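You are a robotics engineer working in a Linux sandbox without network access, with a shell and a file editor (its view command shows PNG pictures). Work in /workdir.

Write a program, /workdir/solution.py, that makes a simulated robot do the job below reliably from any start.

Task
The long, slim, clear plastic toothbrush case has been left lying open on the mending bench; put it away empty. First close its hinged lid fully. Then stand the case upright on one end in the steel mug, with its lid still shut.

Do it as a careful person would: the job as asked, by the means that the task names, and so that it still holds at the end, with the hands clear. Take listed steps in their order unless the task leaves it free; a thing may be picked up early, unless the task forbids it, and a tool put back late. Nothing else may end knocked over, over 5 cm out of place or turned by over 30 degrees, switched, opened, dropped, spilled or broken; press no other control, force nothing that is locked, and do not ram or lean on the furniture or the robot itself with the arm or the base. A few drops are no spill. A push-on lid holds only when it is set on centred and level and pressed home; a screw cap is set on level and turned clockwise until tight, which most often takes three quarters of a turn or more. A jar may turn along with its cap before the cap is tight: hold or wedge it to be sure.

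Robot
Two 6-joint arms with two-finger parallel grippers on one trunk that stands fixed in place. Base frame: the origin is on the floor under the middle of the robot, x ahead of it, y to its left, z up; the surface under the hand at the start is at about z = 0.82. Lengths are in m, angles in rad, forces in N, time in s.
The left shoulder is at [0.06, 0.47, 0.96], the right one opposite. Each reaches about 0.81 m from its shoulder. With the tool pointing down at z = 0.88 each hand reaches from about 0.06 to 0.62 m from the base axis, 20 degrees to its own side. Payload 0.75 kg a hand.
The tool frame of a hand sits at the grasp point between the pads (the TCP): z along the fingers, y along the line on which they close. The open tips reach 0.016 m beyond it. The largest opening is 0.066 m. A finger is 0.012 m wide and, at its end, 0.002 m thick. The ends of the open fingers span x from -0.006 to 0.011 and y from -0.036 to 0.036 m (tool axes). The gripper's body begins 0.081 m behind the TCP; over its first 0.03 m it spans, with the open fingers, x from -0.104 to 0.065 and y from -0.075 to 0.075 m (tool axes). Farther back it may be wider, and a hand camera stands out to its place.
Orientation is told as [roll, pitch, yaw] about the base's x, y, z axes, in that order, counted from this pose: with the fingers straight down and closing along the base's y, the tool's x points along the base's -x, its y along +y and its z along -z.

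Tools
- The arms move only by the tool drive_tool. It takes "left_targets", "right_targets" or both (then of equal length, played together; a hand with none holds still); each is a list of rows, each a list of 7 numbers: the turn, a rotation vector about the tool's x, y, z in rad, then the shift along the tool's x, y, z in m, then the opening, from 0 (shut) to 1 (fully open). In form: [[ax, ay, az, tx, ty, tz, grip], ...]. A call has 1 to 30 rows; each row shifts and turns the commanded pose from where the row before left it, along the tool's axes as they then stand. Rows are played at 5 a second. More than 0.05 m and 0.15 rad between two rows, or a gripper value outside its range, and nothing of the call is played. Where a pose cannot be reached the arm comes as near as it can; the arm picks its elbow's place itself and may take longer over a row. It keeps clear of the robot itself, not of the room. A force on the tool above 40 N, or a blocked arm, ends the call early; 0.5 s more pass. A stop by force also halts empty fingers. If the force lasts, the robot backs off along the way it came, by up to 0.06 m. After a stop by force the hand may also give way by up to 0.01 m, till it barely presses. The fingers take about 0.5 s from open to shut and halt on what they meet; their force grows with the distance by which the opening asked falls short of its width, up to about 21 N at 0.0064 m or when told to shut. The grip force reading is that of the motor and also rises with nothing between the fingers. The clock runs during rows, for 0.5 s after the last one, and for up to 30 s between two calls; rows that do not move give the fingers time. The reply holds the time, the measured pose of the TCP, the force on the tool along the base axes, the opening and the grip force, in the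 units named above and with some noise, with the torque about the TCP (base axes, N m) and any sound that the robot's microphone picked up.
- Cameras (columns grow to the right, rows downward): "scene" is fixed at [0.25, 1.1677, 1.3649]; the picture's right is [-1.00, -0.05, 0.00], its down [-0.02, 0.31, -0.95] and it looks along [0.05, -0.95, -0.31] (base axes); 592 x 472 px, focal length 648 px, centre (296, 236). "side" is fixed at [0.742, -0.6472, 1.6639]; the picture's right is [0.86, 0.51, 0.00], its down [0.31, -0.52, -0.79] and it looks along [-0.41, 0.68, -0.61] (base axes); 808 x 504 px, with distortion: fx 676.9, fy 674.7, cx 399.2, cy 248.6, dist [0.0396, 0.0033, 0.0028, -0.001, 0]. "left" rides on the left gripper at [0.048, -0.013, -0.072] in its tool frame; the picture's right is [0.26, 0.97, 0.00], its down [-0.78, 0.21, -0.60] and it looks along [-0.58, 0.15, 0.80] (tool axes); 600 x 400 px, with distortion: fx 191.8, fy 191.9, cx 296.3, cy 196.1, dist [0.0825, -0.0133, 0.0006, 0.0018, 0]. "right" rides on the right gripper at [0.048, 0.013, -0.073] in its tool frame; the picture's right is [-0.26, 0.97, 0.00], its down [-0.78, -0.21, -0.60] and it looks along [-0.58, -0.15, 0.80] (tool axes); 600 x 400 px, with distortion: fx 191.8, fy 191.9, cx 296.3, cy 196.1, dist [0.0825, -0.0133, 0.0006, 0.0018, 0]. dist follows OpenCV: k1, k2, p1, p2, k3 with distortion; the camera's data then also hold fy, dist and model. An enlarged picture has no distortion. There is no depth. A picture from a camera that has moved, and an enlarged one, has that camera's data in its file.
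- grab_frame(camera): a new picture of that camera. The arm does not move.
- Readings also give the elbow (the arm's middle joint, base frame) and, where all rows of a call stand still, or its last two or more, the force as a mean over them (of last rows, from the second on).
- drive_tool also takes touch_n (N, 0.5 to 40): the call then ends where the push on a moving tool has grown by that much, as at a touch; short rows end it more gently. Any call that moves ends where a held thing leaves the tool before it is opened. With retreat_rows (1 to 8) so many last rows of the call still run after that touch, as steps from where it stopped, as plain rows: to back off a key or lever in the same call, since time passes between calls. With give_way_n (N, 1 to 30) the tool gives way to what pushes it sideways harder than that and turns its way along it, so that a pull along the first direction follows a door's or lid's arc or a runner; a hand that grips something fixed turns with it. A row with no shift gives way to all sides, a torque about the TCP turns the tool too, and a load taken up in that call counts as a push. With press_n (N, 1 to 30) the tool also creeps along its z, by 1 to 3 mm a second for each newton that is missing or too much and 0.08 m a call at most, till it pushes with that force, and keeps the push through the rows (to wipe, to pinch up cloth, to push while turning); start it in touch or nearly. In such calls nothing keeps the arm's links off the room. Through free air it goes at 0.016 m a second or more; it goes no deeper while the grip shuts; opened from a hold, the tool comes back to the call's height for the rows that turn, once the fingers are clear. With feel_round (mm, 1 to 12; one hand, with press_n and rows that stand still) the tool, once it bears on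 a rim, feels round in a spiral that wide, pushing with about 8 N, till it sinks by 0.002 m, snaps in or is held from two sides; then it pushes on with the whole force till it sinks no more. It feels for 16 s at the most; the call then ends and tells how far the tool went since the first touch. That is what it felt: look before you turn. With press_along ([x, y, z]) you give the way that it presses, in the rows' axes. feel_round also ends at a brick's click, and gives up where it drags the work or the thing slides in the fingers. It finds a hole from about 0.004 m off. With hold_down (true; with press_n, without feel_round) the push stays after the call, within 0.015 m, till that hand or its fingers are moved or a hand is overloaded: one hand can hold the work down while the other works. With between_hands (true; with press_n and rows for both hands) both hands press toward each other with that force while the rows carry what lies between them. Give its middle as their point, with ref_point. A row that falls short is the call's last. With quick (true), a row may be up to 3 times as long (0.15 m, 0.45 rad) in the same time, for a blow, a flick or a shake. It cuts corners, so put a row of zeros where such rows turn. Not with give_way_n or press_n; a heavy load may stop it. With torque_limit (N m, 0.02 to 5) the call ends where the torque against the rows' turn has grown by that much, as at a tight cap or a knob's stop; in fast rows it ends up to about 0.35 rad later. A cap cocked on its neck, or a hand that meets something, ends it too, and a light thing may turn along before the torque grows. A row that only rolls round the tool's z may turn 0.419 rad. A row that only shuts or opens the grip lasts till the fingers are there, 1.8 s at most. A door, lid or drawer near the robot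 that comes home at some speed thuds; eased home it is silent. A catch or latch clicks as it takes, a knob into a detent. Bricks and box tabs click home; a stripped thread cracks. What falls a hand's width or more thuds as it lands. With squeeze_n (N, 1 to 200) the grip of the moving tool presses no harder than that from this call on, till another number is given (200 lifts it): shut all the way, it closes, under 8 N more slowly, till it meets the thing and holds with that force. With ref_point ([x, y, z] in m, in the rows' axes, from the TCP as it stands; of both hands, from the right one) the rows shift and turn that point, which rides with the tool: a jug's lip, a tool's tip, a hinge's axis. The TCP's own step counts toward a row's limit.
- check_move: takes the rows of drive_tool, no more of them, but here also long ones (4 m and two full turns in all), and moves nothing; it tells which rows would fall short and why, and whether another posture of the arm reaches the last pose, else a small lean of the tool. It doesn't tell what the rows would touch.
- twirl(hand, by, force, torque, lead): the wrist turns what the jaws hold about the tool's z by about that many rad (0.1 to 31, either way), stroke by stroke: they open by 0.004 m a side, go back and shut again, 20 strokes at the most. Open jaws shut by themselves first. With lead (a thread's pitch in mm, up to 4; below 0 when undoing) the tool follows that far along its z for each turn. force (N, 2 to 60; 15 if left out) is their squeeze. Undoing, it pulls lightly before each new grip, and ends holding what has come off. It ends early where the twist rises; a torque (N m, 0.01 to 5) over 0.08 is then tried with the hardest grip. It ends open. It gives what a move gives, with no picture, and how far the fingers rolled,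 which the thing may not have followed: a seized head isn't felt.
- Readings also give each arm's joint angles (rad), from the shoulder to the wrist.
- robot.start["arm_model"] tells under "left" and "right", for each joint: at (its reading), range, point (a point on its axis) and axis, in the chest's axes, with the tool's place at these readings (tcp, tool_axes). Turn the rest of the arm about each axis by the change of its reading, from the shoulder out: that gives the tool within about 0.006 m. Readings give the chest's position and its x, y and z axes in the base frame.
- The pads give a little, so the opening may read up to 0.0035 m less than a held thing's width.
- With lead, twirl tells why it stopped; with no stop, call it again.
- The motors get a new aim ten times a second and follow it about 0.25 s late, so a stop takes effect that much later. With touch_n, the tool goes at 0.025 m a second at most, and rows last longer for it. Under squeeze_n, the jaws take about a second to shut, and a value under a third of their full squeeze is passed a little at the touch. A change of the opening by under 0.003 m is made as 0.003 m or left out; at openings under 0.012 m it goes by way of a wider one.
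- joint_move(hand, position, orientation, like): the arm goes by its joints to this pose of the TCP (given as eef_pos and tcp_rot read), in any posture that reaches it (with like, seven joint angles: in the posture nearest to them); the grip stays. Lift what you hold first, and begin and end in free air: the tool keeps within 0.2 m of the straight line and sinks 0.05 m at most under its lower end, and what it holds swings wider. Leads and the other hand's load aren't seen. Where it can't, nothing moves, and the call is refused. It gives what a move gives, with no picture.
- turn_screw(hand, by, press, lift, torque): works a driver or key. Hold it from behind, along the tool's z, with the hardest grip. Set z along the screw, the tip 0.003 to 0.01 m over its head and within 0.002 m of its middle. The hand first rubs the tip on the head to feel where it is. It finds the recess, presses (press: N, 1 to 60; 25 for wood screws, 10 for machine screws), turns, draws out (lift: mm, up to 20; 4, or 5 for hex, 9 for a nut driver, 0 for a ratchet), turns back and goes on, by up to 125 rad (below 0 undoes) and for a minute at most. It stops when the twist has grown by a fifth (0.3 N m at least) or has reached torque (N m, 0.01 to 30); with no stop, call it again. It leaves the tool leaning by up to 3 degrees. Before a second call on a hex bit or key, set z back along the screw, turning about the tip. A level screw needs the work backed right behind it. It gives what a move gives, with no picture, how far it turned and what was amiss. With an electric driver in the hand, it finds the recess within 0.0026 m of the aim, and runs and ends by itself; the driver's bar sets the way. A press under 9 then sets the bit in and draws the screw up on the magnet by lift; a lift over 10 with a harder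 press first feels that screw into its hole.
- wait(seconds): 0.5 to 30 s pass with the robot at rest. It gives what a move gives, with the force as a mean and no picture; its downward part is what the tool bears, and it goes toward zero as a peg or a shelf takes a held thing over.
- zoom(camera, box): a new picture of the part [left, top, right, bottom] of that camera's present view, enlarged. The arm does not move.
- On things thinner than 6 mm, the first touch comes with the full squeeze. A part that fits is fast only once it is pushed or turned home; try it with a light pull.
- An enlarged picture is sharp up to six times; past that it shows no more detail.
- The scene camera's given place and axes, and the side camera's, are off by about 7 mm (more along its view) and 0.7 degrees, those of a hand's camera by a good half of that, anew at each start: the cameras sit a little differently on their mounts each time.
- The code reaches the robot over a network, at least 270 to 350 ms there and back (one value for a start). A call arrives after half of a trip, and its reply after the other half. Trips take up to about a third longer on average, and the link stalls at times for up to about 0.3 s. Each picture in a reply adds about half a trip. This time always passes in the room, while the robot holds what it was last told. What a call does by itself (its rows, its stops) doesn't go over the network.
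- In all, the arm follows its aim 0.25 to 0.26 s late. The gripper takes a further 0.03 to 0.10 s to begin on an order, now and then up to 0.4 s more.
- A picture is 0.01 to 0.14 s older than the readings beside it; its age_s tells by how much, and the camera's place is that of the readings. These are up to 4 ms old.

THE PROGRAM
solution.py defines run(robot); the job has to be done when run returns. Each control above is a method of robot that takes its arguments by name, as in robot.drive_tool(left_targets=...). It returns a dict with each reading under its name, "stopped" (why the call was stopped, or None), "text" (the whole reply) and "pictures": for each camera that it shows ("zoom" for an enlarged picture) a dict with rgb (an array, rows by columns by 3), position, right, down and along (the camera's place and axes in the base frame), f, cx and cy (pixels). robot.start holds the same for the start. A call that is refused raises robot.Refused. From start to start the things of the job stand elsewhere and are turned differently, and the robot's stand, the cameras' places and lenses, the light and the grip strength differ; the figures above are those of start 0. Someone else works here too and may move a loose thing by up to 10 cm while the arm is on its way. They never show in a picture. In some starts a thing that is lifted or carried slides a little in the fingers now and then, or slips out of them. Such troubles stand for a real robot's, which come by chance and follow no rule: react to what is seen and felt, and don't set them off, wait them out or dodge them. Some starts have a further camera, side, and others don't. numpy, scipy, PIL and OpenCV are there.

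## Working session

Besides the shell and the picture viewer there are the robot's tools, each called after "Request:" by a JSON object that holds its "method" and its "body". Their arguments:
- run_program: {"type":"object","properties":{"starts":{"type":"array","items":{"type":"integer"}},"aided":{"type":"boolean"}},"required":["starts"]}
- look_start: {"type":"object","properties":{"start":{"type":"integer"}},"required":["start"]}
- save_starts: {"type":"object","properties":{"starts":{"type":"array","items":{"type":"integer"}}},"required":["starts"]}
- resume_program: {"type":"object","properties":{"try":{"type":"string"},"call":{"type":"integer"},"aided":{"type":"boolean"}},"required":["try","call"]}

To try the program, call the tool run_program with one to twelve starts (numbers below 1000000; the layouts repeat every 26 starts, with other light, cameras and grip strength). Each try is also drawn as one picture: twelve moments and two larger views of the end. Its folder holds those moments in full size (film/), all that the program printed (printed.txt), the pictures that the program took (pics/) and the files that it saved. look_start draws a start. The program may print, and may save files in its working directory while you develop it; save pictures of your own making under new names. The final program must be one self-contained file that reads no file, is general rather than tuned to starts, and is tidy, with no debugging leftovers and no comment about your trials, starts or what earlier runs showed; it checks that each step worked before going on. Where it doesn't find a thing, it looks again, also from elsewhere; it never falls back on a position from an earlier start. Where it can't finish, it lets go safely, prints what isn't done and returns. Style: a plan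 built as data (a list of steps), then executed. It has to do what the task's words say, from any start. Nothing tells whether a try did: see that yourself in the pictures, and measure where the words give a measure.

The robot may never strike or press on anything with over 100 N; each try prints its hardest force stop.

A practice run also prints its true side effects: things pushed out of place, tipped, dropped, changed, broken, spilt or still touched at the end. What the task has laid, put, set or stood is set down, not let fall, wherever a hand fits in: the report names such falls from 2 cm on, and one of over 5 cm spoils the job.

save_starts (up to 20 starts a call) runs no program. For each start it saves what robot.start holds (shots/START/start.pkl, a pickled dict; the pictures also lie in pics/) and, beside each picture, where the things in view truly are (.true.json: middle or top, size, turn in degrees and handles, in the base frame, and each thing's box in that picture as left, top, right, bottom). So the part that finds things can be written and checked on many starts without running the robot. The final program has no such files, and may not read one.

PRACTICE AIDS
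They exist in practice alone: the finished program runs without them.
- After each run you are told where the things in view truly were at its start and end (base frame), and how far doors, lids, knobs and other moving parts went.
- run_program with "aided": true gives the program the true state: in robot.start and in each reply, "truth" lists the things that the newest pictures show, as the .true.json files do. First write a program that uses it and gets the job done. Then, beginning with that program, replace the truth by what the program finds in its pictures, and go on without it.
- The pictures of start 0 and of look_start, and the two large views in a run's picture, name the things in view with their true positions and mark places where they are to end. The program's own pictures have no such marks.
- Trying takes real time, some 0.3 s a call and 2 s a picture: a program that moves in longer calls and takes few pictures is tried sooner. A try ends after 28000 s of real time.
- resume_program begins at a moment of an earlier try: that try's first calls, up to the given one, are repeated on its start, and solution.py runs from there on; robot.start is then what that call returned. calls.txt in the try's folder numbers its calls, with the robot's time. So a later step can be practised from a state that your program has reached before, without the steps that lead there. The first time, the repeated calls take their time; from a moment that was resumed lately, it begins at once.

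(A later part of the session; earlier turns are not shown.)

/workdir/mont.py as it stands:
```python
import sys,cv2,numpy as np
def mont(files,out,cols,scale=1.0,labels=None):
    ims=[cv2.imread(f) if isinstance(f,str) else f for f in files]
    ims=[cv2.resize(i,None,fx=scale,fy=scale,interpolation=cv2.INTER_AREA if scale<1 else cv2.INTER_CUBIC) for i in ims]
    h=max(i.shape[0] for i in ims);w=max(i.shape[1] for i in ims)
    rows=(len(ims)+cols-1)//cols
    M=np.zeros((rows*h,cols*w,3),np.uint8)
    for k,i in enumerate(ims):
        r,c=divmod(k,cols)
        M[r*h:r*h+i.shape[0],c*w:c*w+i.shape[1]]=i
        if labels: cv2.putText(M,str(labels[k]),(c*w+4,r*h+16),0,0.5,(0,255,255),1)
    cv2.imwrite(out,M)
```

View /workdir/v/a.png

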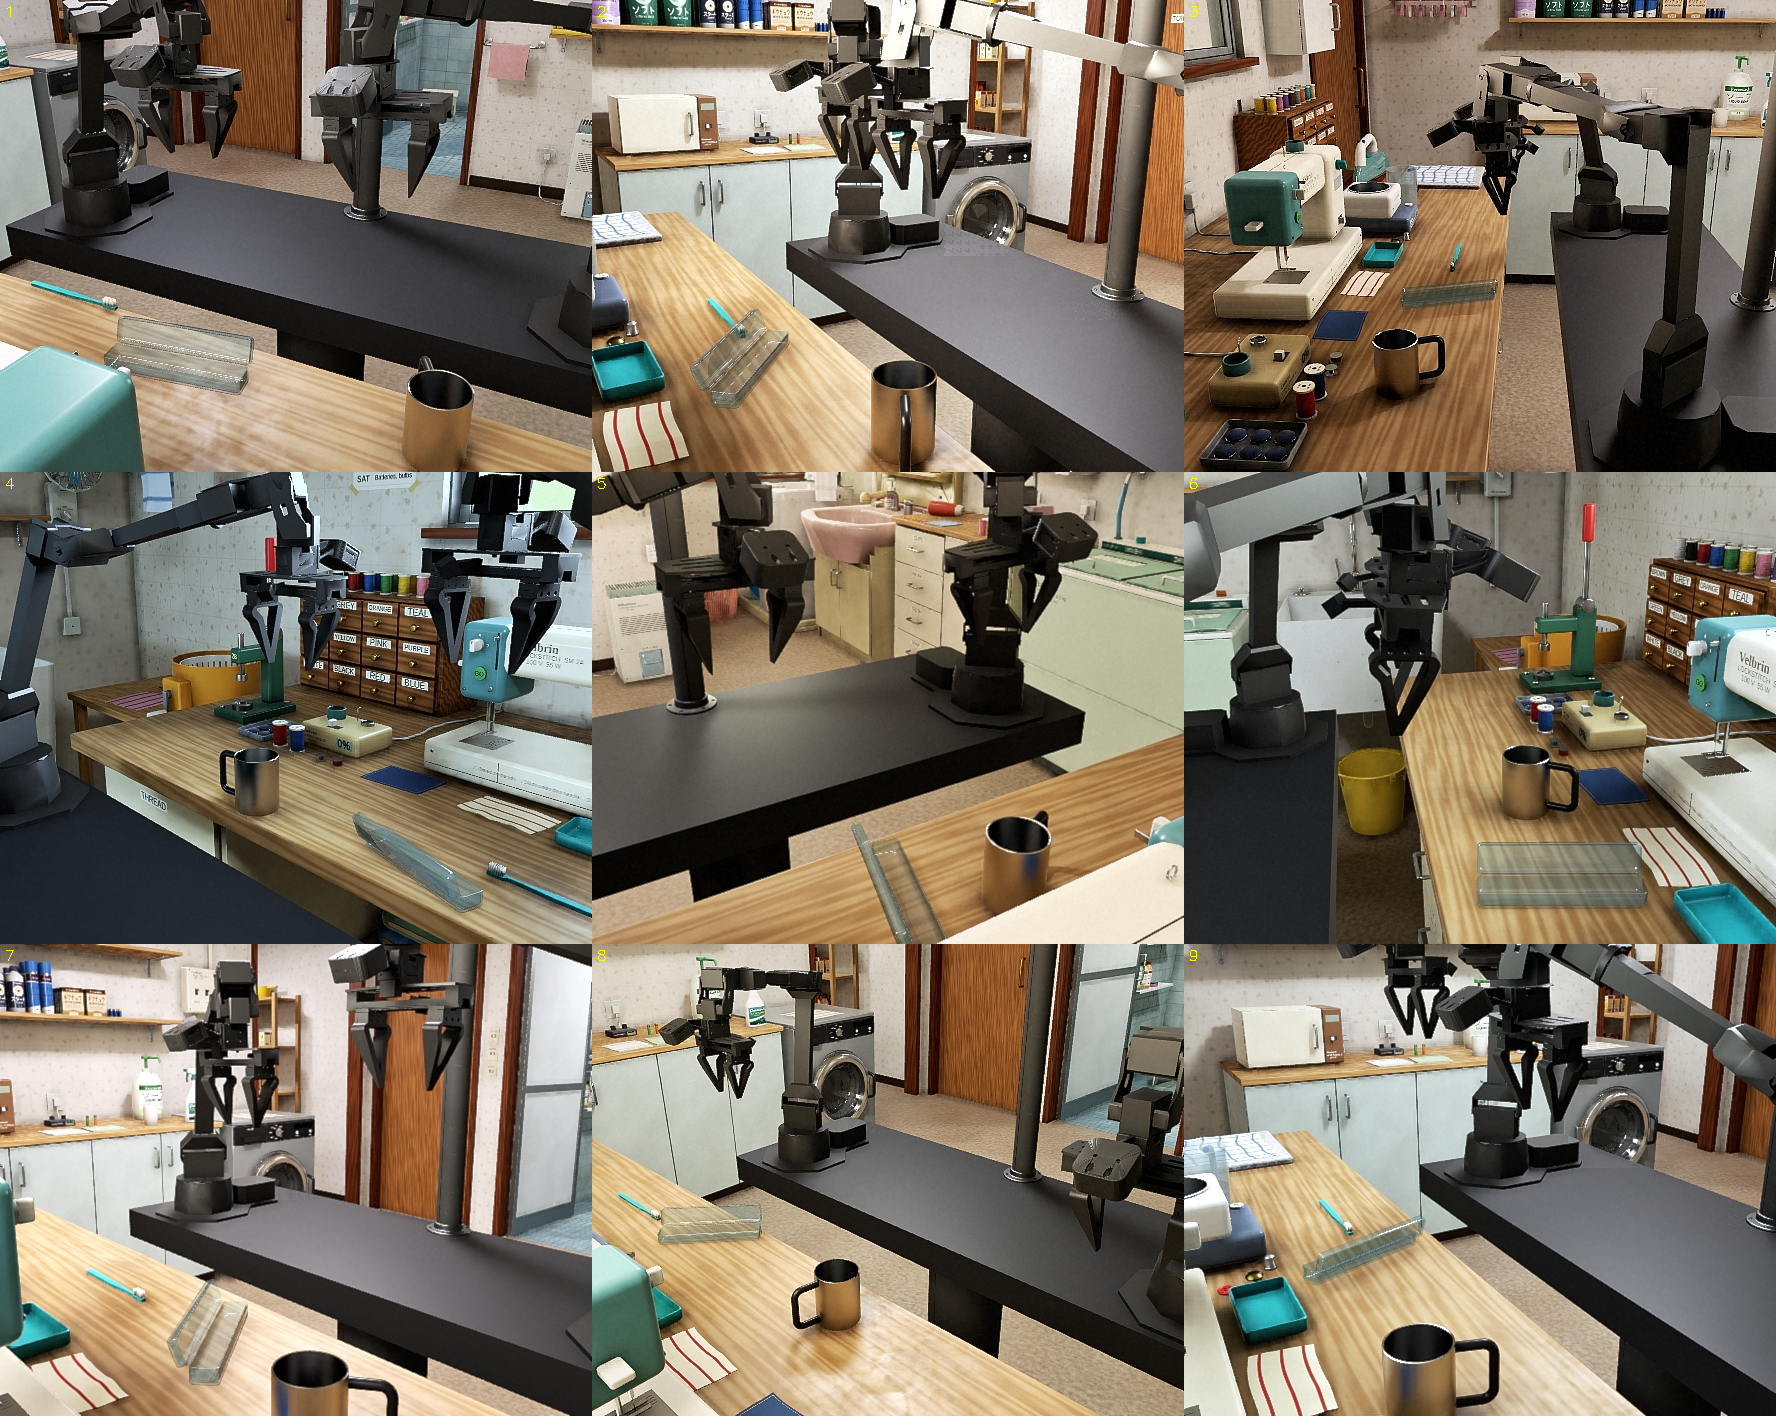

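View /workdir/v/b.png

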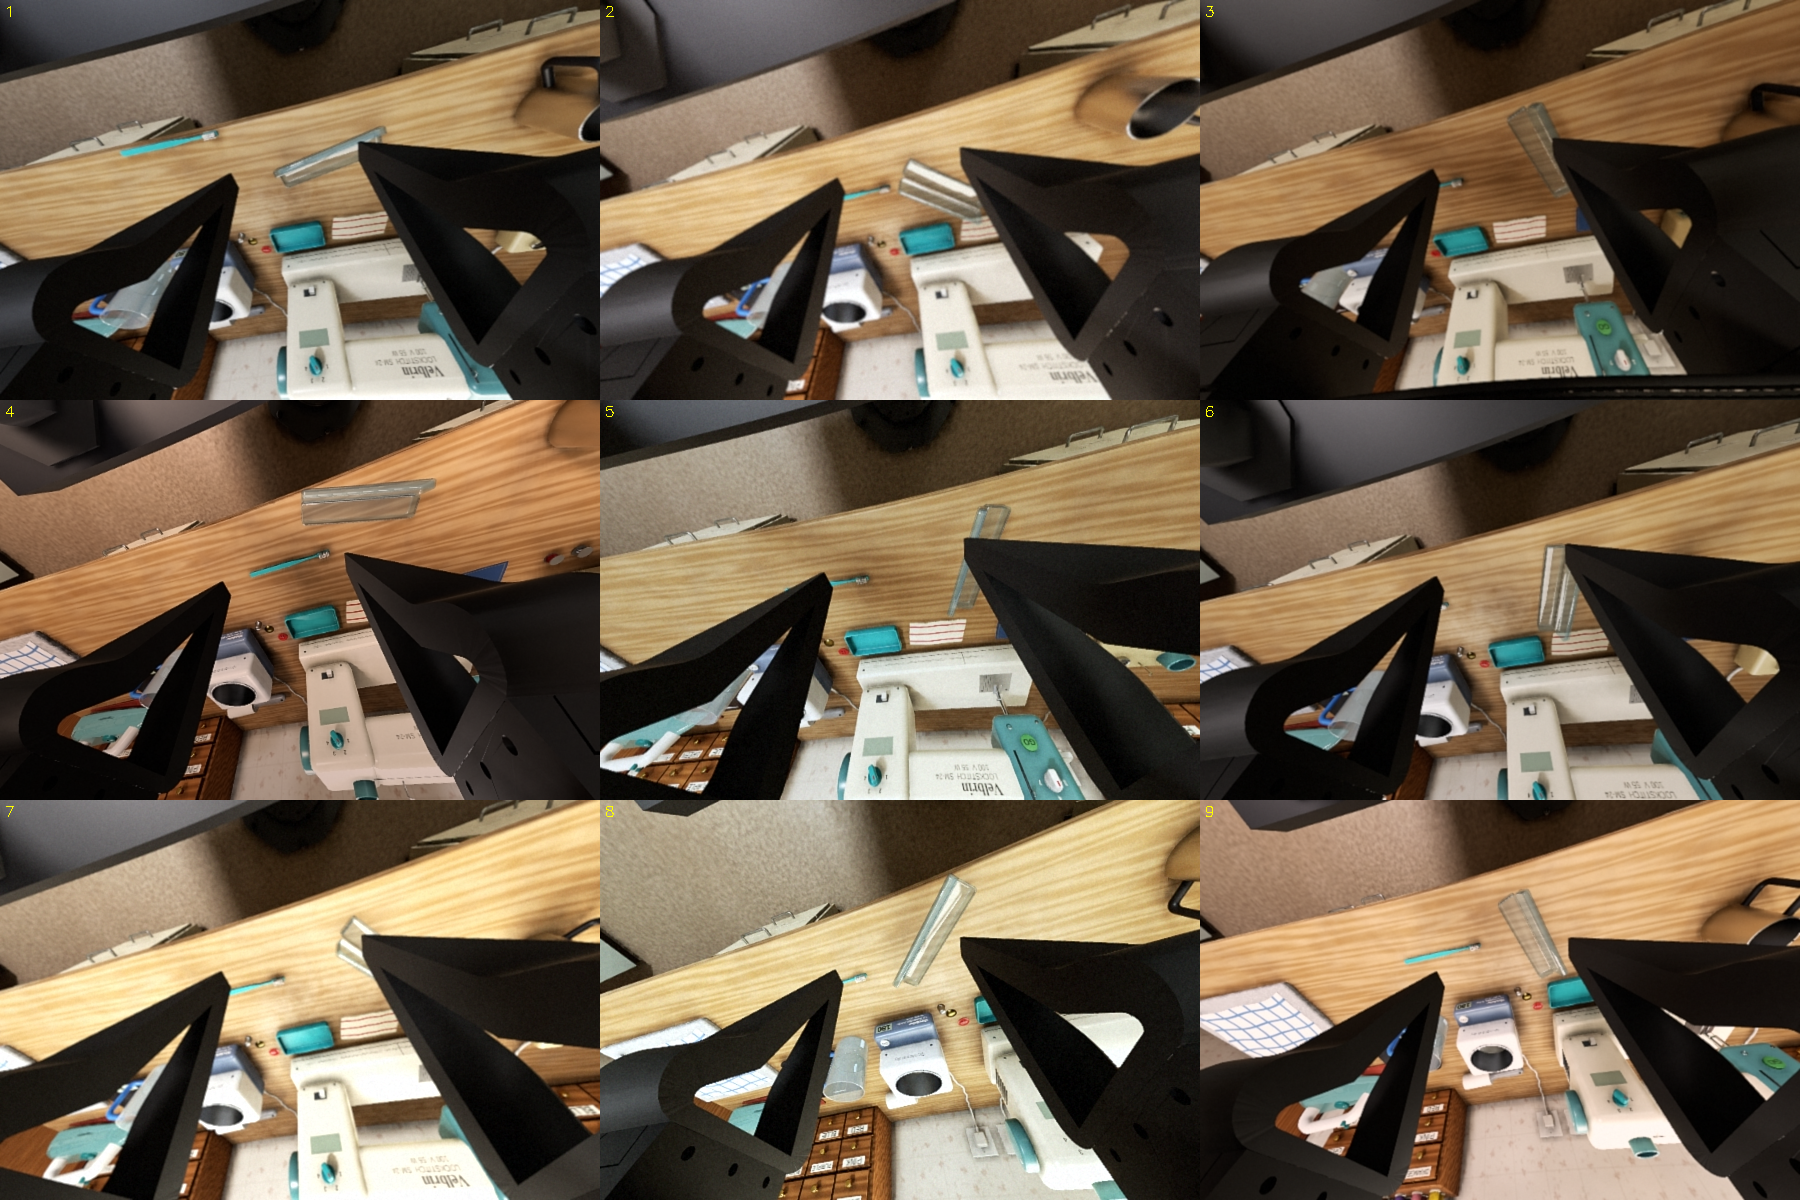

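```bash
cd /workdir; cat > chk.py <<'E'
import json,glob,pickle,os,numpy as np
from scipy.spatial.transform import Rotation as Ro
np.set_printoptions(precision=3,suppress=True,linewidth=200)
R0=np.diag([-1.,1,-1])
for s in list(range(0,16)):
    st=pickle.load(open(f'shots/{s}/start.pkl','rb'))
    for h in ['right']:
        p=st['pictures'][h]
        R=Ro.from_euler('xyz',st[h+'_tcp_rot']).as_matrix()@R0
        print(s,h,R.T@(p['position']-st[h+'_eef_pos']),R.T@p['along'],R.T@p['right'],p['f'],p['cx'],p['cy'],p.get('dist'),p['rgb'].shape)
    for h in ['scene','side']:
        p=st['pictures'][h]; print('     ',h,p['position'],p['f'],p.get('dist'),p.get('model'),p['rgb'].shape)
E
python3 chk.py; python3 - <<'E'
import json,glob
for s in [0,1,8,11,15,21,24]:
    T={}
    for f in glob.glob(f'/workdir/shots/{s}/pics/*.true.json'):
        for t in json.load(open(f))['things']: T[t['name']]=t
    print(s,[(k,v['centre']) for k,v in T.items() if 'case' not in k and 'mug' not in k])
E
```

```text
0 right [ 0.048  0.013 -0.073] [-0.576 -0.151  0.804] [-0.256  0.967 -0.001] 191.8 296.3 196.1 [ 0.083 -0.013  0.001  0.002  0.   ] (400, 600, 3)
      scene [0.25  1.168 1.365] 648.4 None None (472, 592, 3)
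      side [ 0.742 -0.647  1.664] 676.9 [ 0.04   0.003  0.003 -0.001  0.   ] radial (504, 808, 3)
1 right [ 0.048  0.012 -0.073] [-0.576 -0.153  0.803] [-0.256  0.967  0.   ] 191.8 296.3 196.1 [ 0.083 -0.013  0.001  0.002  0.   ] (400, 600, 3)
      scene [0.942 0.425 1.333] 648.4 None None (472, 592, 3)
      side [0.41  0.594 1.655] 676.9 [ 0.04   0.003  0.003 -0.001  0.   ] radial (504, 808, 3)
2 right [ 0.048  0.013 -0.074] [-0.577 -0.154  0.802] [-0.255  0.967  0.002] 191.8 296.3 196.1 [ 0.083 -0.013  0.001  0.002  0.   ] (400, 600, 3)
      scene [0.709 0.731 1.231] 648.4 None None (472, 592, 3)
      side [0.096 0.48  1.677] 676.9 [ 0.04   0.003  0.003 -0.001  0.   ] radial (504, 808, 3)
3 right [ 0.049  0.014 -0.073] [-0.577 -0.154  0.802] [-0.256  0.967  0.001] 191.8 296.3 196.1 [ 0.083 -0.013  0.001  0.002  0.   ] (400, 600, 3)
      scene [0.275 1.221 1.389] 648.4 None None (472, 592, 3)
      side [-0.054  0.456  1.632] 676.9 [ 0.04   0.003  0.003 -0.001  0.   ] radial (504, 808, 3)
4 right [ 0.049  0.012 -0.074] [-0.578 -0.152  0.802] [-0.257  0.966 -0.003] 191.8 296.3 196.1 [ 0.083 -0.013  0.001  0.002  0.   ] (400, 600, 3)
      scene [-0.274 -0.513  1.241] 648.4 None None (472, 592, 3)
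      side [0.677 0.213 1.672] 676.9 [ 0.04   0.003  0.003 -0.001  0.   ] radial (504, 808, 3)
5 right [ 0.048  0.012 -0.073] [-0.576 -0.153  0.803] [-0.257  0.966  0.   ] 191.8 296.3 196.1 [ 0.083 -0.013  0.001  0.002  0.   ] (400, 600, 3)
      scene [ 0.901 -0.248  1.323] 648.4 None None (472, 592, 3)
      side [0.876 0.375 1.435] 676.9 [ 0.04   0.003  0.003 -0.001  0.   ] radial (504, 808, 3)
6 right [ 0.048  0.013 -0.073] [-0.577 -0.153  0.802] [-0.256  0.967 -0.   ] 191.8 296.3 196.1 [ 0.083 -0.013  0.001  0.002  0.   ] (400, 600, 3)
      scene [ 0.228 -0.657  1.281] 618.6 None None (472, 592, 3)
      side [0.888 0.257 1.498] 676.9 [ 0.04   0.003  0.003 -0.001  0.   ] radial (504, 808, 3)
7 right [ 0.048  0.013 -0.073] [-0.577 -0.154  0.802] [-0.256  0.967  0.001] 191.8 296.3 196.1 [ 0.083 -0.013  0.001  0.002  0.   ] (400, 600, 3)
      scene [0.88  0.665 1.185] 620.4 None None (472, 592, 3)
      side [0.144 0.734 1.449] 676.9 [ 0.04   0.003  0.003 -0.001  0.   ] radial (504, 808, 3)
8 right [ 0.048  0.014 -0.073] [-0.578 -0.153  0.802] [-0.256  0.967 -0.   ] 191.8 296.3 196.1 [ 0.083 -0.013  0.001  0.002  0.   ] (400, 600, 3)
      scene [0.952 0.662 1.417] 608.3 None None (472, 592, 3)
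      side [0.329 0.707 1.698] 676.9 [ 0.04   0.003  0.003 -0.001  0.   ] radial (504, 808, 3)
9 right [ 0.049  0.013 -0.073] [-0.576 -0.154  0.803] [-0.259  0.966 -0.001] 191.8 296.3 196.1 [ 0.083 -0.013  0.001  0.002  0.   ] (400, 600, 3)
      scene [0.709 0.654 1.257] 648.4 None None (472, 592, 3)
      side [0.972 0.575 1.797] 676.9 [ 0.04   0.003  0.003 -0.001  0.   ] radial (504, 808, 3)
10 right [ 0.048  0.013 -0.073] [-0.576 -0.153  0.803] [-0.256  0.967  0.001] 191.8 296.3 196.1 [ 0.083 -0.013  0.001  0.002  0.   ] (400, 600, 3)
      scene [ 0.402 -0.805  1.25 ] 586.0 None None (472, 592, 3)
      side [0.917 0.155 1.478] 676.9 [ 0.04   0.003  0.003 -0.001  0.   ] radial (504, 808, 3)
11 right [ 0.049  0.013 -0.073] [-0.575 -0.152  0.804] [-0.257  0.966 -0.001] 191.8 296.3 196.1 [ 0.083 -0.013  0.001  0.002  0.   ] (400, 600, 3)
      scene [0.801 0.731 1.286] 627.9 None None (472, 592, 3)
      side [-0.123 -0.351  1.779] 669.5 [ 0.04   0.003  0.003 -0.001  0.   ] radial (504, 808, 3)
12 right [ 0.048  0.014 -0.073] [-0.575 -0.153  0.804] [-0.258  0.966 -0.   ] 191.8 296.3 196.1 [ 0.083 -0.013  0.001  0.002  0.   ] (400, 600, 3)
      scene [0.767 0.719 1.21 ] 648.4 None None (472, 592, 3)
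      side [ 0.827 -0.291  1.385] 549.6 [ 0.04   0.003  0.003 -0.001  0.   ] radial (504, 808, 3)
13 right [ 0.048  0.013 -0.073] [-0.579 -0.154  0.801] [-0.256  0.967  0.001] 191.8 296.3 196.1 [ 0.083 -0.013  0.001  0.002  0.   ] (400, 600, 3)
      scene [-0.399 -0.415  1.173] 555.9 None None (472, 592, 3)
      side [ 0.997 -0.278  1.54 ] 623.8 [ 0.04   0.003  0.003 -0.001  0.   ] radial (504, 808, 3)
14 right [ 0.049  0.013 -0.073] [-0.577 -0.152  0.803] [-0.257  0.967 -0.001] 191.8 296.3 196.1 [ 0.083 -0.013  0.001  0.002  0.   ] (400, 600, 3)
      scene [-0.28  -0.479  1.305] 648.4 None None (472, 592, 3)
      side [0.665 0.195 1.657] 676.9 [ 0.04   0.003  0.003 -0.001  0.   ] radial (504, 808, 3)
15 right [ 0.048  0.013 -0.073] [-0.576 -0.154  0.803] [-0.257  0.967  0.001] 191.8 296.3 196.1 [ 0.083 -0.013  0.001  0.002  0.   ] (400, 600, 3)
      scene [0.933 0.609 1.198] 648.4 None None (472, 592, 3)
      side [0.809 0.212 1.75 ] 636.5 [ 0.04   0.003  0.003 -0.001  0.   ] radial (504, 808, 3)
0 [('toothbrush', [0.451, -0.3, 0.828]), ('stitch length dial', [0.684, -0.125, 1.053]), ('notions tray', [0.595, -0.13, 0.83]), ('thread tension dial', [0.689, 0.155, 1.058]), ('striped hem sample', [0.603, 0.027, 0.821]), ('sewing start button', [0.697, 0.148, 1.01]), ('sewing machine power switch', [0.687, -0.118, 0.92]), ('thimble', [0.563, -0.27, 0.831])]
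1 [('toothbrush', [0.308, -0.3, 0.828]), ('thread tension dial', [0.689, 0.155, 1.058]), ('denim patch', [0.604, 0.227, 0.821]), ('sewing start button', [0.697, 0.148, 1.01]), ('stitch length dial', [0.684, -0.125, 1.053]), ('bobbin', [0.575, 0.36, 0.826]), ('notions tray', [0.595, -0.13, 0.83]), ('spare bobbin', [0.572, 0.4, 0.826]), ('striped hem sample', [0.603, 0.027, 0.821]), ('thimble', [0.563, -0.27, 0.831]), ('sewing machine power switch', [0.687, -0.118, 0.92])]
8 [('thread spool', [0.625, 0.42, 0.845]), ('toothbrush', [0.47, -0.542, 0.828]), ('cloth-wrapped button blank', [0.67, 0.568, 0.828]), ('bobbin winder switch', [0.692, 0.387, 0.872]), ('thimble', [0.613, -0.32, 0.831]), ('ultrasonic start button', [0.632, -0.47, 0.873]), ('blanks tray', [0.67, 0.55, 0.827]), ('press ram', [0.705, 0.69, 0.95]), ('brass button', [0.64, -0.3, 0.824])]
11 [('toothbrush', [0.42, -0.492, 0.828]), ('ultrasonic start button', [0.582, -0.47, 0.873]), ('thread spool', [0.575, 0.42, 0.845]), ('thimble', [0.563, -0.32, 0.831]), ('water jug', [0.613, -0.601, 0.885]), ('ultrasonic bath', [0.655, -0.42, 0.878]), ('cloth-wrapped button blank', [0.585, 0.568, 0.828]), ('brass button', [0.59, -0.3, 0.824]), ('spare bobbin', [0.572, 0.35, 0.826]), ('stitch length dial', [0.684, -0.175, 1.053])]
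15 [('thread spool', [0.575, 0.47, 0.845]), ('spare bobbin', [0.572, 0.35, 0.826]), ('bobbin winder switch', [0.642, 0.387, 0.872]), ('bobbin', [0.575, 0.31, 0.826]), ('cloth-wrapped button blank', [0.62, 0.568, 0.828]), ('blanks tray', [0.62, 0.55, 0.827]), ('ultrasonic start button', [0.582, -0.47, 0.873]), ('bobbin winder', [0.675, 0.38, 0.858]), ('winder chuck', [0.695, 0.34, 0.869])]
21 [('thread spool', [0.575, 0.42, 0.845]), ('cloth-wrapped button blank', [0.62, 0.568, 0.828]), ('toothbrush', [0.42, -0.52, 0.828]), ('bobbin winder switch', [0.642, 0.387, 0.872]), ('spare bobbin', [0.572, 0.35, 0.826]), ('blanks tray', [0.62, 0.55, 0.827]), ('bobbin', [0.575, 0.31, 0.826]), ('thimble', [0.563, -0.32, 0.831]), ('press ram', [0.655, 0.69, 0.95])]
24 [('thread spool', [0.575, 0.52, 0.845]), ('spare bobbin', [0.572, 0.4, 0.826]), ('bobbin winder switch', [0.642, 0.437, 0.872]), ('toothbrush', [0.42, -0.154, 0.828]), ('bobbin', [0.575, 0.36, 0.826]), ('cloth-wrapped button blank', [0.585, 0.618, 0.828]), ('winder chuck', [0.695, 0.39, 0.869]), ('bobbin winder', [0.675, 0.43, 0.858]), ('thread tension dial', [0.689, 0.155, 1.058]), ('denim patch', [0.604, 0.227, 0.821])]
```

```bash
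cd /workdir; cat > solution.py <<'E'
import numpy as np, pickle
from scipy.spatial.transform import Rotation as Ro
np.set_printoptions(precision=4,suppress=True,linewidth=200)
R0=np.diag([-1.,1,-1])
LOG=[]
def pose(r,h):
    return np.array(r[h+'_eef_pos']),Ro.from_euler('xyz',r[h+'_tcp_rot']).as_matrix()@R0
def rows_to(p,R,p1,R1,g,step=0.03,rs=0.12):
    rv=Ro.from_matrix(R.T@R1).as_rotvec()
    n=int(max(1,np.ceil(np.linalg.norm(p1-p)/step),np.ceil(np.linalg.norm(rv)/rs)))
    out=[]
    for i in range(n):
        Ri=R@Ro.from_rotvec(rv*i/n).as_matrix()
        out.append([*(rv/n),*(Ri.T@(p1-p)/n),g])
    return [[float(x) for x in r] for r in out]
def run(robot):
    r=robot.start
    T={t['name']:t for t in r['truth']}
    c=np.array(T['toothbrush travel case']['centre'])
    h='right'
    def go(p1,R1,g,**k):
        nonlocal r
        p,R=pose(r,h)
        r=robot.drive_tool(**{h+'_targets':rows_to(p,R,np.array(p1),R1,g)},**k)
        p,R=pose(r,h)
        print('go',np.array(p1),'err',p-p1,np.degrees(Ro.from_matrix(R@R1.T).as_rotvec()),r['time'],list(r['pictures']))
        LOG.append(r)
    def pic(cam,box=None):
        q=robot.zoom(camera=cam,box=box) if box else robot.grab_frame(camera=cam)
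        print(list(q), {k:v['rgb'].shape for k,v in q['pictures'].items()})
        LOG.append(q)
        return q
    Rz=lambda a:Ro.from_euler('z',a).as_matrix()
    Ry=lambda a:Ro.from_euler('y',a).as_matrix()
    go([c[0],c[1],1.0],R0,1)
    print(r['text'])
    r=robot.drive_tool(right_targets=[[0,0,0,0,0,0,1]]*3); print(r['text'])
    r=robot.drive_tool(right_targets=[[0,0,0,0,0,0,1]]*3); print(r['text'])
    q=pic(h); print(q['text'])
    q=pic(h,[150,20,450,220]); print(q['text'])
    go([c[0],c[1],0.93],R0,1)
    pic(h)
    pic(h,[100,0,500,267])
    go([c[0],c[1],0.93],Rz(np.pi/2)@R0,1)
    pic(h)
    pic(h,[100,0,500,267])
    go([c[0],c[1],0.93],Rz(np.pi/2)@R0,0)
    pic(h)
    pic('side',[340,280,500,420])
    pic('scene',[220,260,320,350])
    pickle.dump(LOG,open('log.pkl','wb'))
E
```

```text
(no output)
```

Request:
{"method": "run_program", "body": {"starts": [0], "aided": true}}

```text
start 0: the program ran to its end; ended at 13 s after 15 calls; force stops 0; side effects: none; picture: runs/003_start0/film.png
truly, at the start (base frame, m): travel case lid middle [0.355, 0.033, 0.856], turned to 110.0 degrees (shut 0.0, open 110.0); toothbrush travel case middle [0.387, 0.029, 0.831], turned 83.0 degrees; steel mug middle [0.432, 0.257, 0.864], turned 66.0 degrees; toothbrush middle [0.451, -0.3, 0.828], turned 90.0 degrees; stitch length dial middle [0.684, -0.125, 1.053], turned to 60.0 degrees (shut 0.0, open 180.0); notions tray middle [0.595, -0.13, 0.83], turned -90.0 degrees; thread tension dial middle [0.689, 0.155, 1.058], turned to 90.0 degrees (shut 0.0, open 180.0); striped hem sample middle [0.603, 0.027, 0.821], its own corners [[0.57, 0.097, 0.822], [0.561, -0.032, 0.822], [0.634, -0.043, 0.821], [0.643, 0.087, 0.821]],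 100% lying open; sewing start button middle [0.697, 0.148, 1.01], slid to -0.0 (shut 0.0, open 0.003); sewing machine power switch middle [0.687, -0.118, 0.92], slid to 0.0 (shut 0.0, open 0.014); thimble middle [0.563, -0.27, 0.831], turned 90.0 degrees
truly, at the end (base frame, m): travel case lid middle [0.355, 0.033, 0.856], turned to 110.0 degrees (shut 0.0, open 110.0); toothbrush travel case middle [0.387, 0.029, 0.831], turned 83.0 degrees; steel mug middle [0.432, 0.257, 0.864], turned 66.0 degrees; striped hem sample middle [0.603, 0.027, 0.821], its own corners [[0.57, 0.097, 0.822], [0.561, -0.032, 0.822], [0.634, -0.043, 0.821], [0.643, 0.087, 0.821]], 100% lying open; notions tray middle [0.595, -0.13, 0.83], turned -90.0 degrees; toothbrush middle [0.451, -0.3, 0.828], turned 90.0 degrees; sewing machine power switch middle [0.687, -0.118, 0.92], slid to 0.0 (shut 0.0, open 0.014); stitch length dial middle [0.684, -0.125, 1.053], turned to 60.0 degrees (shut 0.0, open 180.0); denim patch middle [0.604, 0.227, 0.821], its own corners [[0.558, 0.289, 0.821], [0.563, 0.169, 0.822], [0.647, 0.166, 0.821], [0.642, 0.286, 0.821]], 100% lying open; sewing start button middle [0.697, 0.148, 1.01], slid to -0.0 (shut 0.0, open 0.003); thread tension dial middle [0.689, 0.155, 1.058], turned to 90.0 degrees (shut 0.0, open 180.0); thimble middle [0.563, -0.27, 0.831], turned 90.0 degrees; brass button middle [0.59, -0.25, 0.824], turned 90.0 degrees; coat button middle [0.63, -0.225, 0.822], turned 90.0 degrees; needle bar middle [0.726, 0.142, 0.959], slid to 0.0 (shut 0.0, open 0.01); sewing machine middle [0.755, 0.02, 0.968], turned -90.0 degrees
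truly, parts that move: travel case lid turns from 0 (shut) to 110 (open) degrees: 110 at the start, 110 to 110 on the way, 110 at the end; stitch length dial turns from 0 (shut) to 180 (open) degrees: 60 at the start, 60 to 60 on the way, 60 at the end; thread tension dial turns from 0 (shut) to 180 (open) degrees: 90 at the start, 90 to 90 on the way, 90 at the end; sewing start button slides from 0 (shut) to 3 (open) mm: -0 at the start, -0 to -0 on the way, -0 at the end; sewing machine power switch slides from 0 (shut) to 14 (open) mm: 0 at the start, 0 to 0 on the way, 0 at the end; needle bar slides from 0 (shut) to 10 (open) mm: 0 at the start, 0 to 0 on the way, 0 at the end
ght_tcp_rot: [0.0, 0.0, 0.002]
right_contact_force: [-4.4, -6.1, -1.0]
right_mean force: [-4.77, -6.63, -0.96]
right_torque: [0.29, -0.11, 0.04]
right_grip_width: 0.0659
right_finger_force: 0.0
right_joint angles: [1.052, 0.822, 0.0, 0.237, 0.0, 2.082, 1.051]
right_elbow: [0.1889, -0.2441, 1.1198]
right joints allow a turn about the tool's z of: [1.92, -4.014]
chest position: [0.0, 0.0, 0.9598]
chest axes: [[1.0, 0.0, 0.0], [0.0, 1.0, 0.0], [0.0, 0.0, 1.0]]
time: 4.2
left_eef_pos: [0.2877, 0.2063, 1.1501]
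left_tcp_rot: [0.007, 0.007, -0.002]
left_contact_force: [0.2, -1.1, 0.2]
left_mean force: [-0.28, -0.46, -0.06]
left_torque: [0.04, -0.02, 0.04]
left_grip_width: 0.0659
left_finger_force: 0.0
left_joint angles: [0.859, 0.016, 0.0, 1.246, 0.002, 1.888, 0.855]
left_elbow: [0.1021, 0.421, 1.2591]
right_eef_pos: [0.3185, -0.0164, 1.0674]
right_tcp_rot: [0.0, 0.0, 0.002]
right_contact_force: [-3.9, -6.3, -0.5]
right_mean force: [-3.75, -5.85, -0.32]
right_torque: [0.26, -0.08, -0.02]
right_grip_width: 0.0659
right_finger_force: 0.0
right_joint angles: [1.052, 0.824, 0.0, 0.236, 0.0, 2.082, 1.051]
right_elbow: [0.1889, -0.2441, 1.1198]
right joints allow a turn about the tool's z of: [1.92, -4.014]
chest position: [0.0, 0.0, 0.9598]
chest axes: [[1.0, 0.0, 0.0], [0.0, 1.0, 0.0], [0.0, 0.0, 1.0]]
['stopped', 'text', 'taken', 'truth', 'pictures'] {'right': (400, 600, 3)}
taken
['stopped', 'text', '2.07 times; it has an f, cx and cy of its own', 'truth', 'pictures'] {'zoom': (396, 600, 3)}
2.07 times; it has an f, cx and cy of its own
go [0.387 0.029 0.93 ] err [-0.0359 -0.0256  0.0669] [-0.4013  0.2288  0.1154] 6.8 []
['stopped', 'text', 'taken', 'truth', 'pictures'] {'right': (400, 600, 3)}
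['stopped', 'text', '1.56 times; it has an f, cx and cy of its own', 'truth', 'pictures'] {'zoom': (396, 600, 3)}
go [0.387 0.029 0.93 ] err [-0.03   -0.0208  0.0579] [  0.3565  -0.0381 -74.1284] 9.1 []
['stopped', 'text', 'taken', 'truth', 'pictures'] {'right': (400, 600, 3)}
['stopped', 'text', '1.56 times; it has an f, cx and cy of its own', 'truth', 'pictures'] {'zoom': (396, 600, 3)}
go [0.387 0.029 0.93 ] err [-0.0257 -0.0187  0.0445] [  0.2162   0.0126 -60.7216] 11.4 []
['stopped', 'text', 'taken', 'truth', 'pictures'] {'right': (400, 600, 3)}
['stopped', 'text', '3.63 times; it has an f, cx and cy of its own', 'truth', 'pictures'] {'zoom': (507, 808, 3)}
['stopped', 'text', '5.24 times; it has an f, cx and cy of its own', 'truth', 'pictures'] {'zoom': (472, 592, 3)}
```

```bash
cd /workdir; ls runs/003_start0 runs/003_start0/*/; cat runs/003_start0/calls.txt | cut -c1-300; head -30 runs/003_start0/printed.txt
```

```text
runs/003_start0:
calls.txt
film
film.png
log.pkl
pics
printed.txt
solution.py

runs/003_start0/film/:
00_0s.png
01_0s.png
02_5s.png
03_5s.png
04_5s.png
05_5s.png
06_11s.png
07_11s.png
08_11s.png
09_11s.png
10_13s.png
11_13s.png

runs/003_start0/pics/:
000_left.json
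000_left.png
000_right.json
000_right.png
000_scene.json
000_scene.png
000_side.json
000_side.png
004_right.json
004_right.png
005_zoom.json
005_zoom.png
008_right.json
008_right.png
009_zoom.json
009_zoom.png
011_right.json
011_right.png
012_zoom.json
012_zoom.png
015_right.json
015_right.png
016_zoom.json
016_zoom.png
017_zoom.json
017_zoom.png
1 1.3 s drive_tool
2 2.8 s drive_tool
3 4.2 s drive_tool
4 4.5 s grab_frame
5 5.0 s zoom
6 6.8 s drive_tool
7 7.1 s grab_frame
8 7.6 s zoom
9 9.1 s drive_tool
10 9.4 s grab_frame
11 9.9 s zoom
12 11.4 s drive_tool
13 11.8 s grab_frame
14 12.3 s zoom
15 12.8 s zoom
go [0.387 0.029 1.   ] err [-0.0688 -0.0454  0.0673] [0.     0.     0.1146] 1.3 []
time: 1.3
left_eef_pos: [0.2876, 0.2063, 1.1501]
left_tcp_rot: [0.007, 0.007, -0.002]
left_contact_force: [-0.3, 0.3, -0.4]
left_torque: [0.09, 0.01, 0.02]
left_grip_width: 0.0659
left_finger_force: 0.0
left_joint angles: [0.859, 0.016, 0.0, 1.246, 0.002, 1.888, 0.855]
left_elbow: [0.1021, 0.421, 1.2591]
right_eef_pos: [0.3182, -0.0164, 1.0673]
right_tcp_rot: [0.0, 0.0, 0.002]
right_contact_force: [-4.5, -7.8, -1.4]
right_torque: [0.3, -0.09, -0.01]
right_grip_width: 0.0659
right_finger_force: 0.1
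right_joint angles: [1.052, 0.822, 0.0, 0.239, 0.0, 2.08, 1.051]
right_elbow: [0.1889, -0.244, 1.1211]
right hand out of reach, approached as far as the arm can: row 3 (row 3: the arm is stretched; short by 0.025 m and 0.0 rad)
right joints allow a turn about the tool's z of: [1.92, -4.014]
chest position: [0.0, 0.0, 0.9598]
chest axes: [[1.0, 0.0, 0.0], [0.0, 1.0, 0.0], [0.0, 0.0, 1.0]]
time: 2.8
left_eef_pos: [0.2876, 0.2063, 1.1501]
left_tcp_rot: [0.007, 0.007, -0.002]
left_contact_force: [-0.9, -0.8, 0.4]
left_mean force: [-0.63, -0.01, 0.01]
left_torque: [0.09, -0.02, 0.03]
left_grip_width: 0.0659
left_finger_force: 0.0
```

```bash
cd /workdir; python3 -c "
from mont import mont
d='runs/003_start0/pics/'
mont([d+x+'.png' for x in ['011_right','012_zoom','015_right','016_zoom','017_zoom','009_zoom']],'v/a.png',2,1)
"; cat runs/003_start0/pics/012_zoom.json
```

```text
{"position": [0.3075, 0.0069, 1.0607], "right": [-0.0191, 0.9998, 0.0069], "down": [0.8004, 0.0111, 0.5995], "along": [0.5992, 0.017, -0.8004], "f": 298.4, "cx": 296.3, "cy": 286.7, "age_s": 0.028}
```

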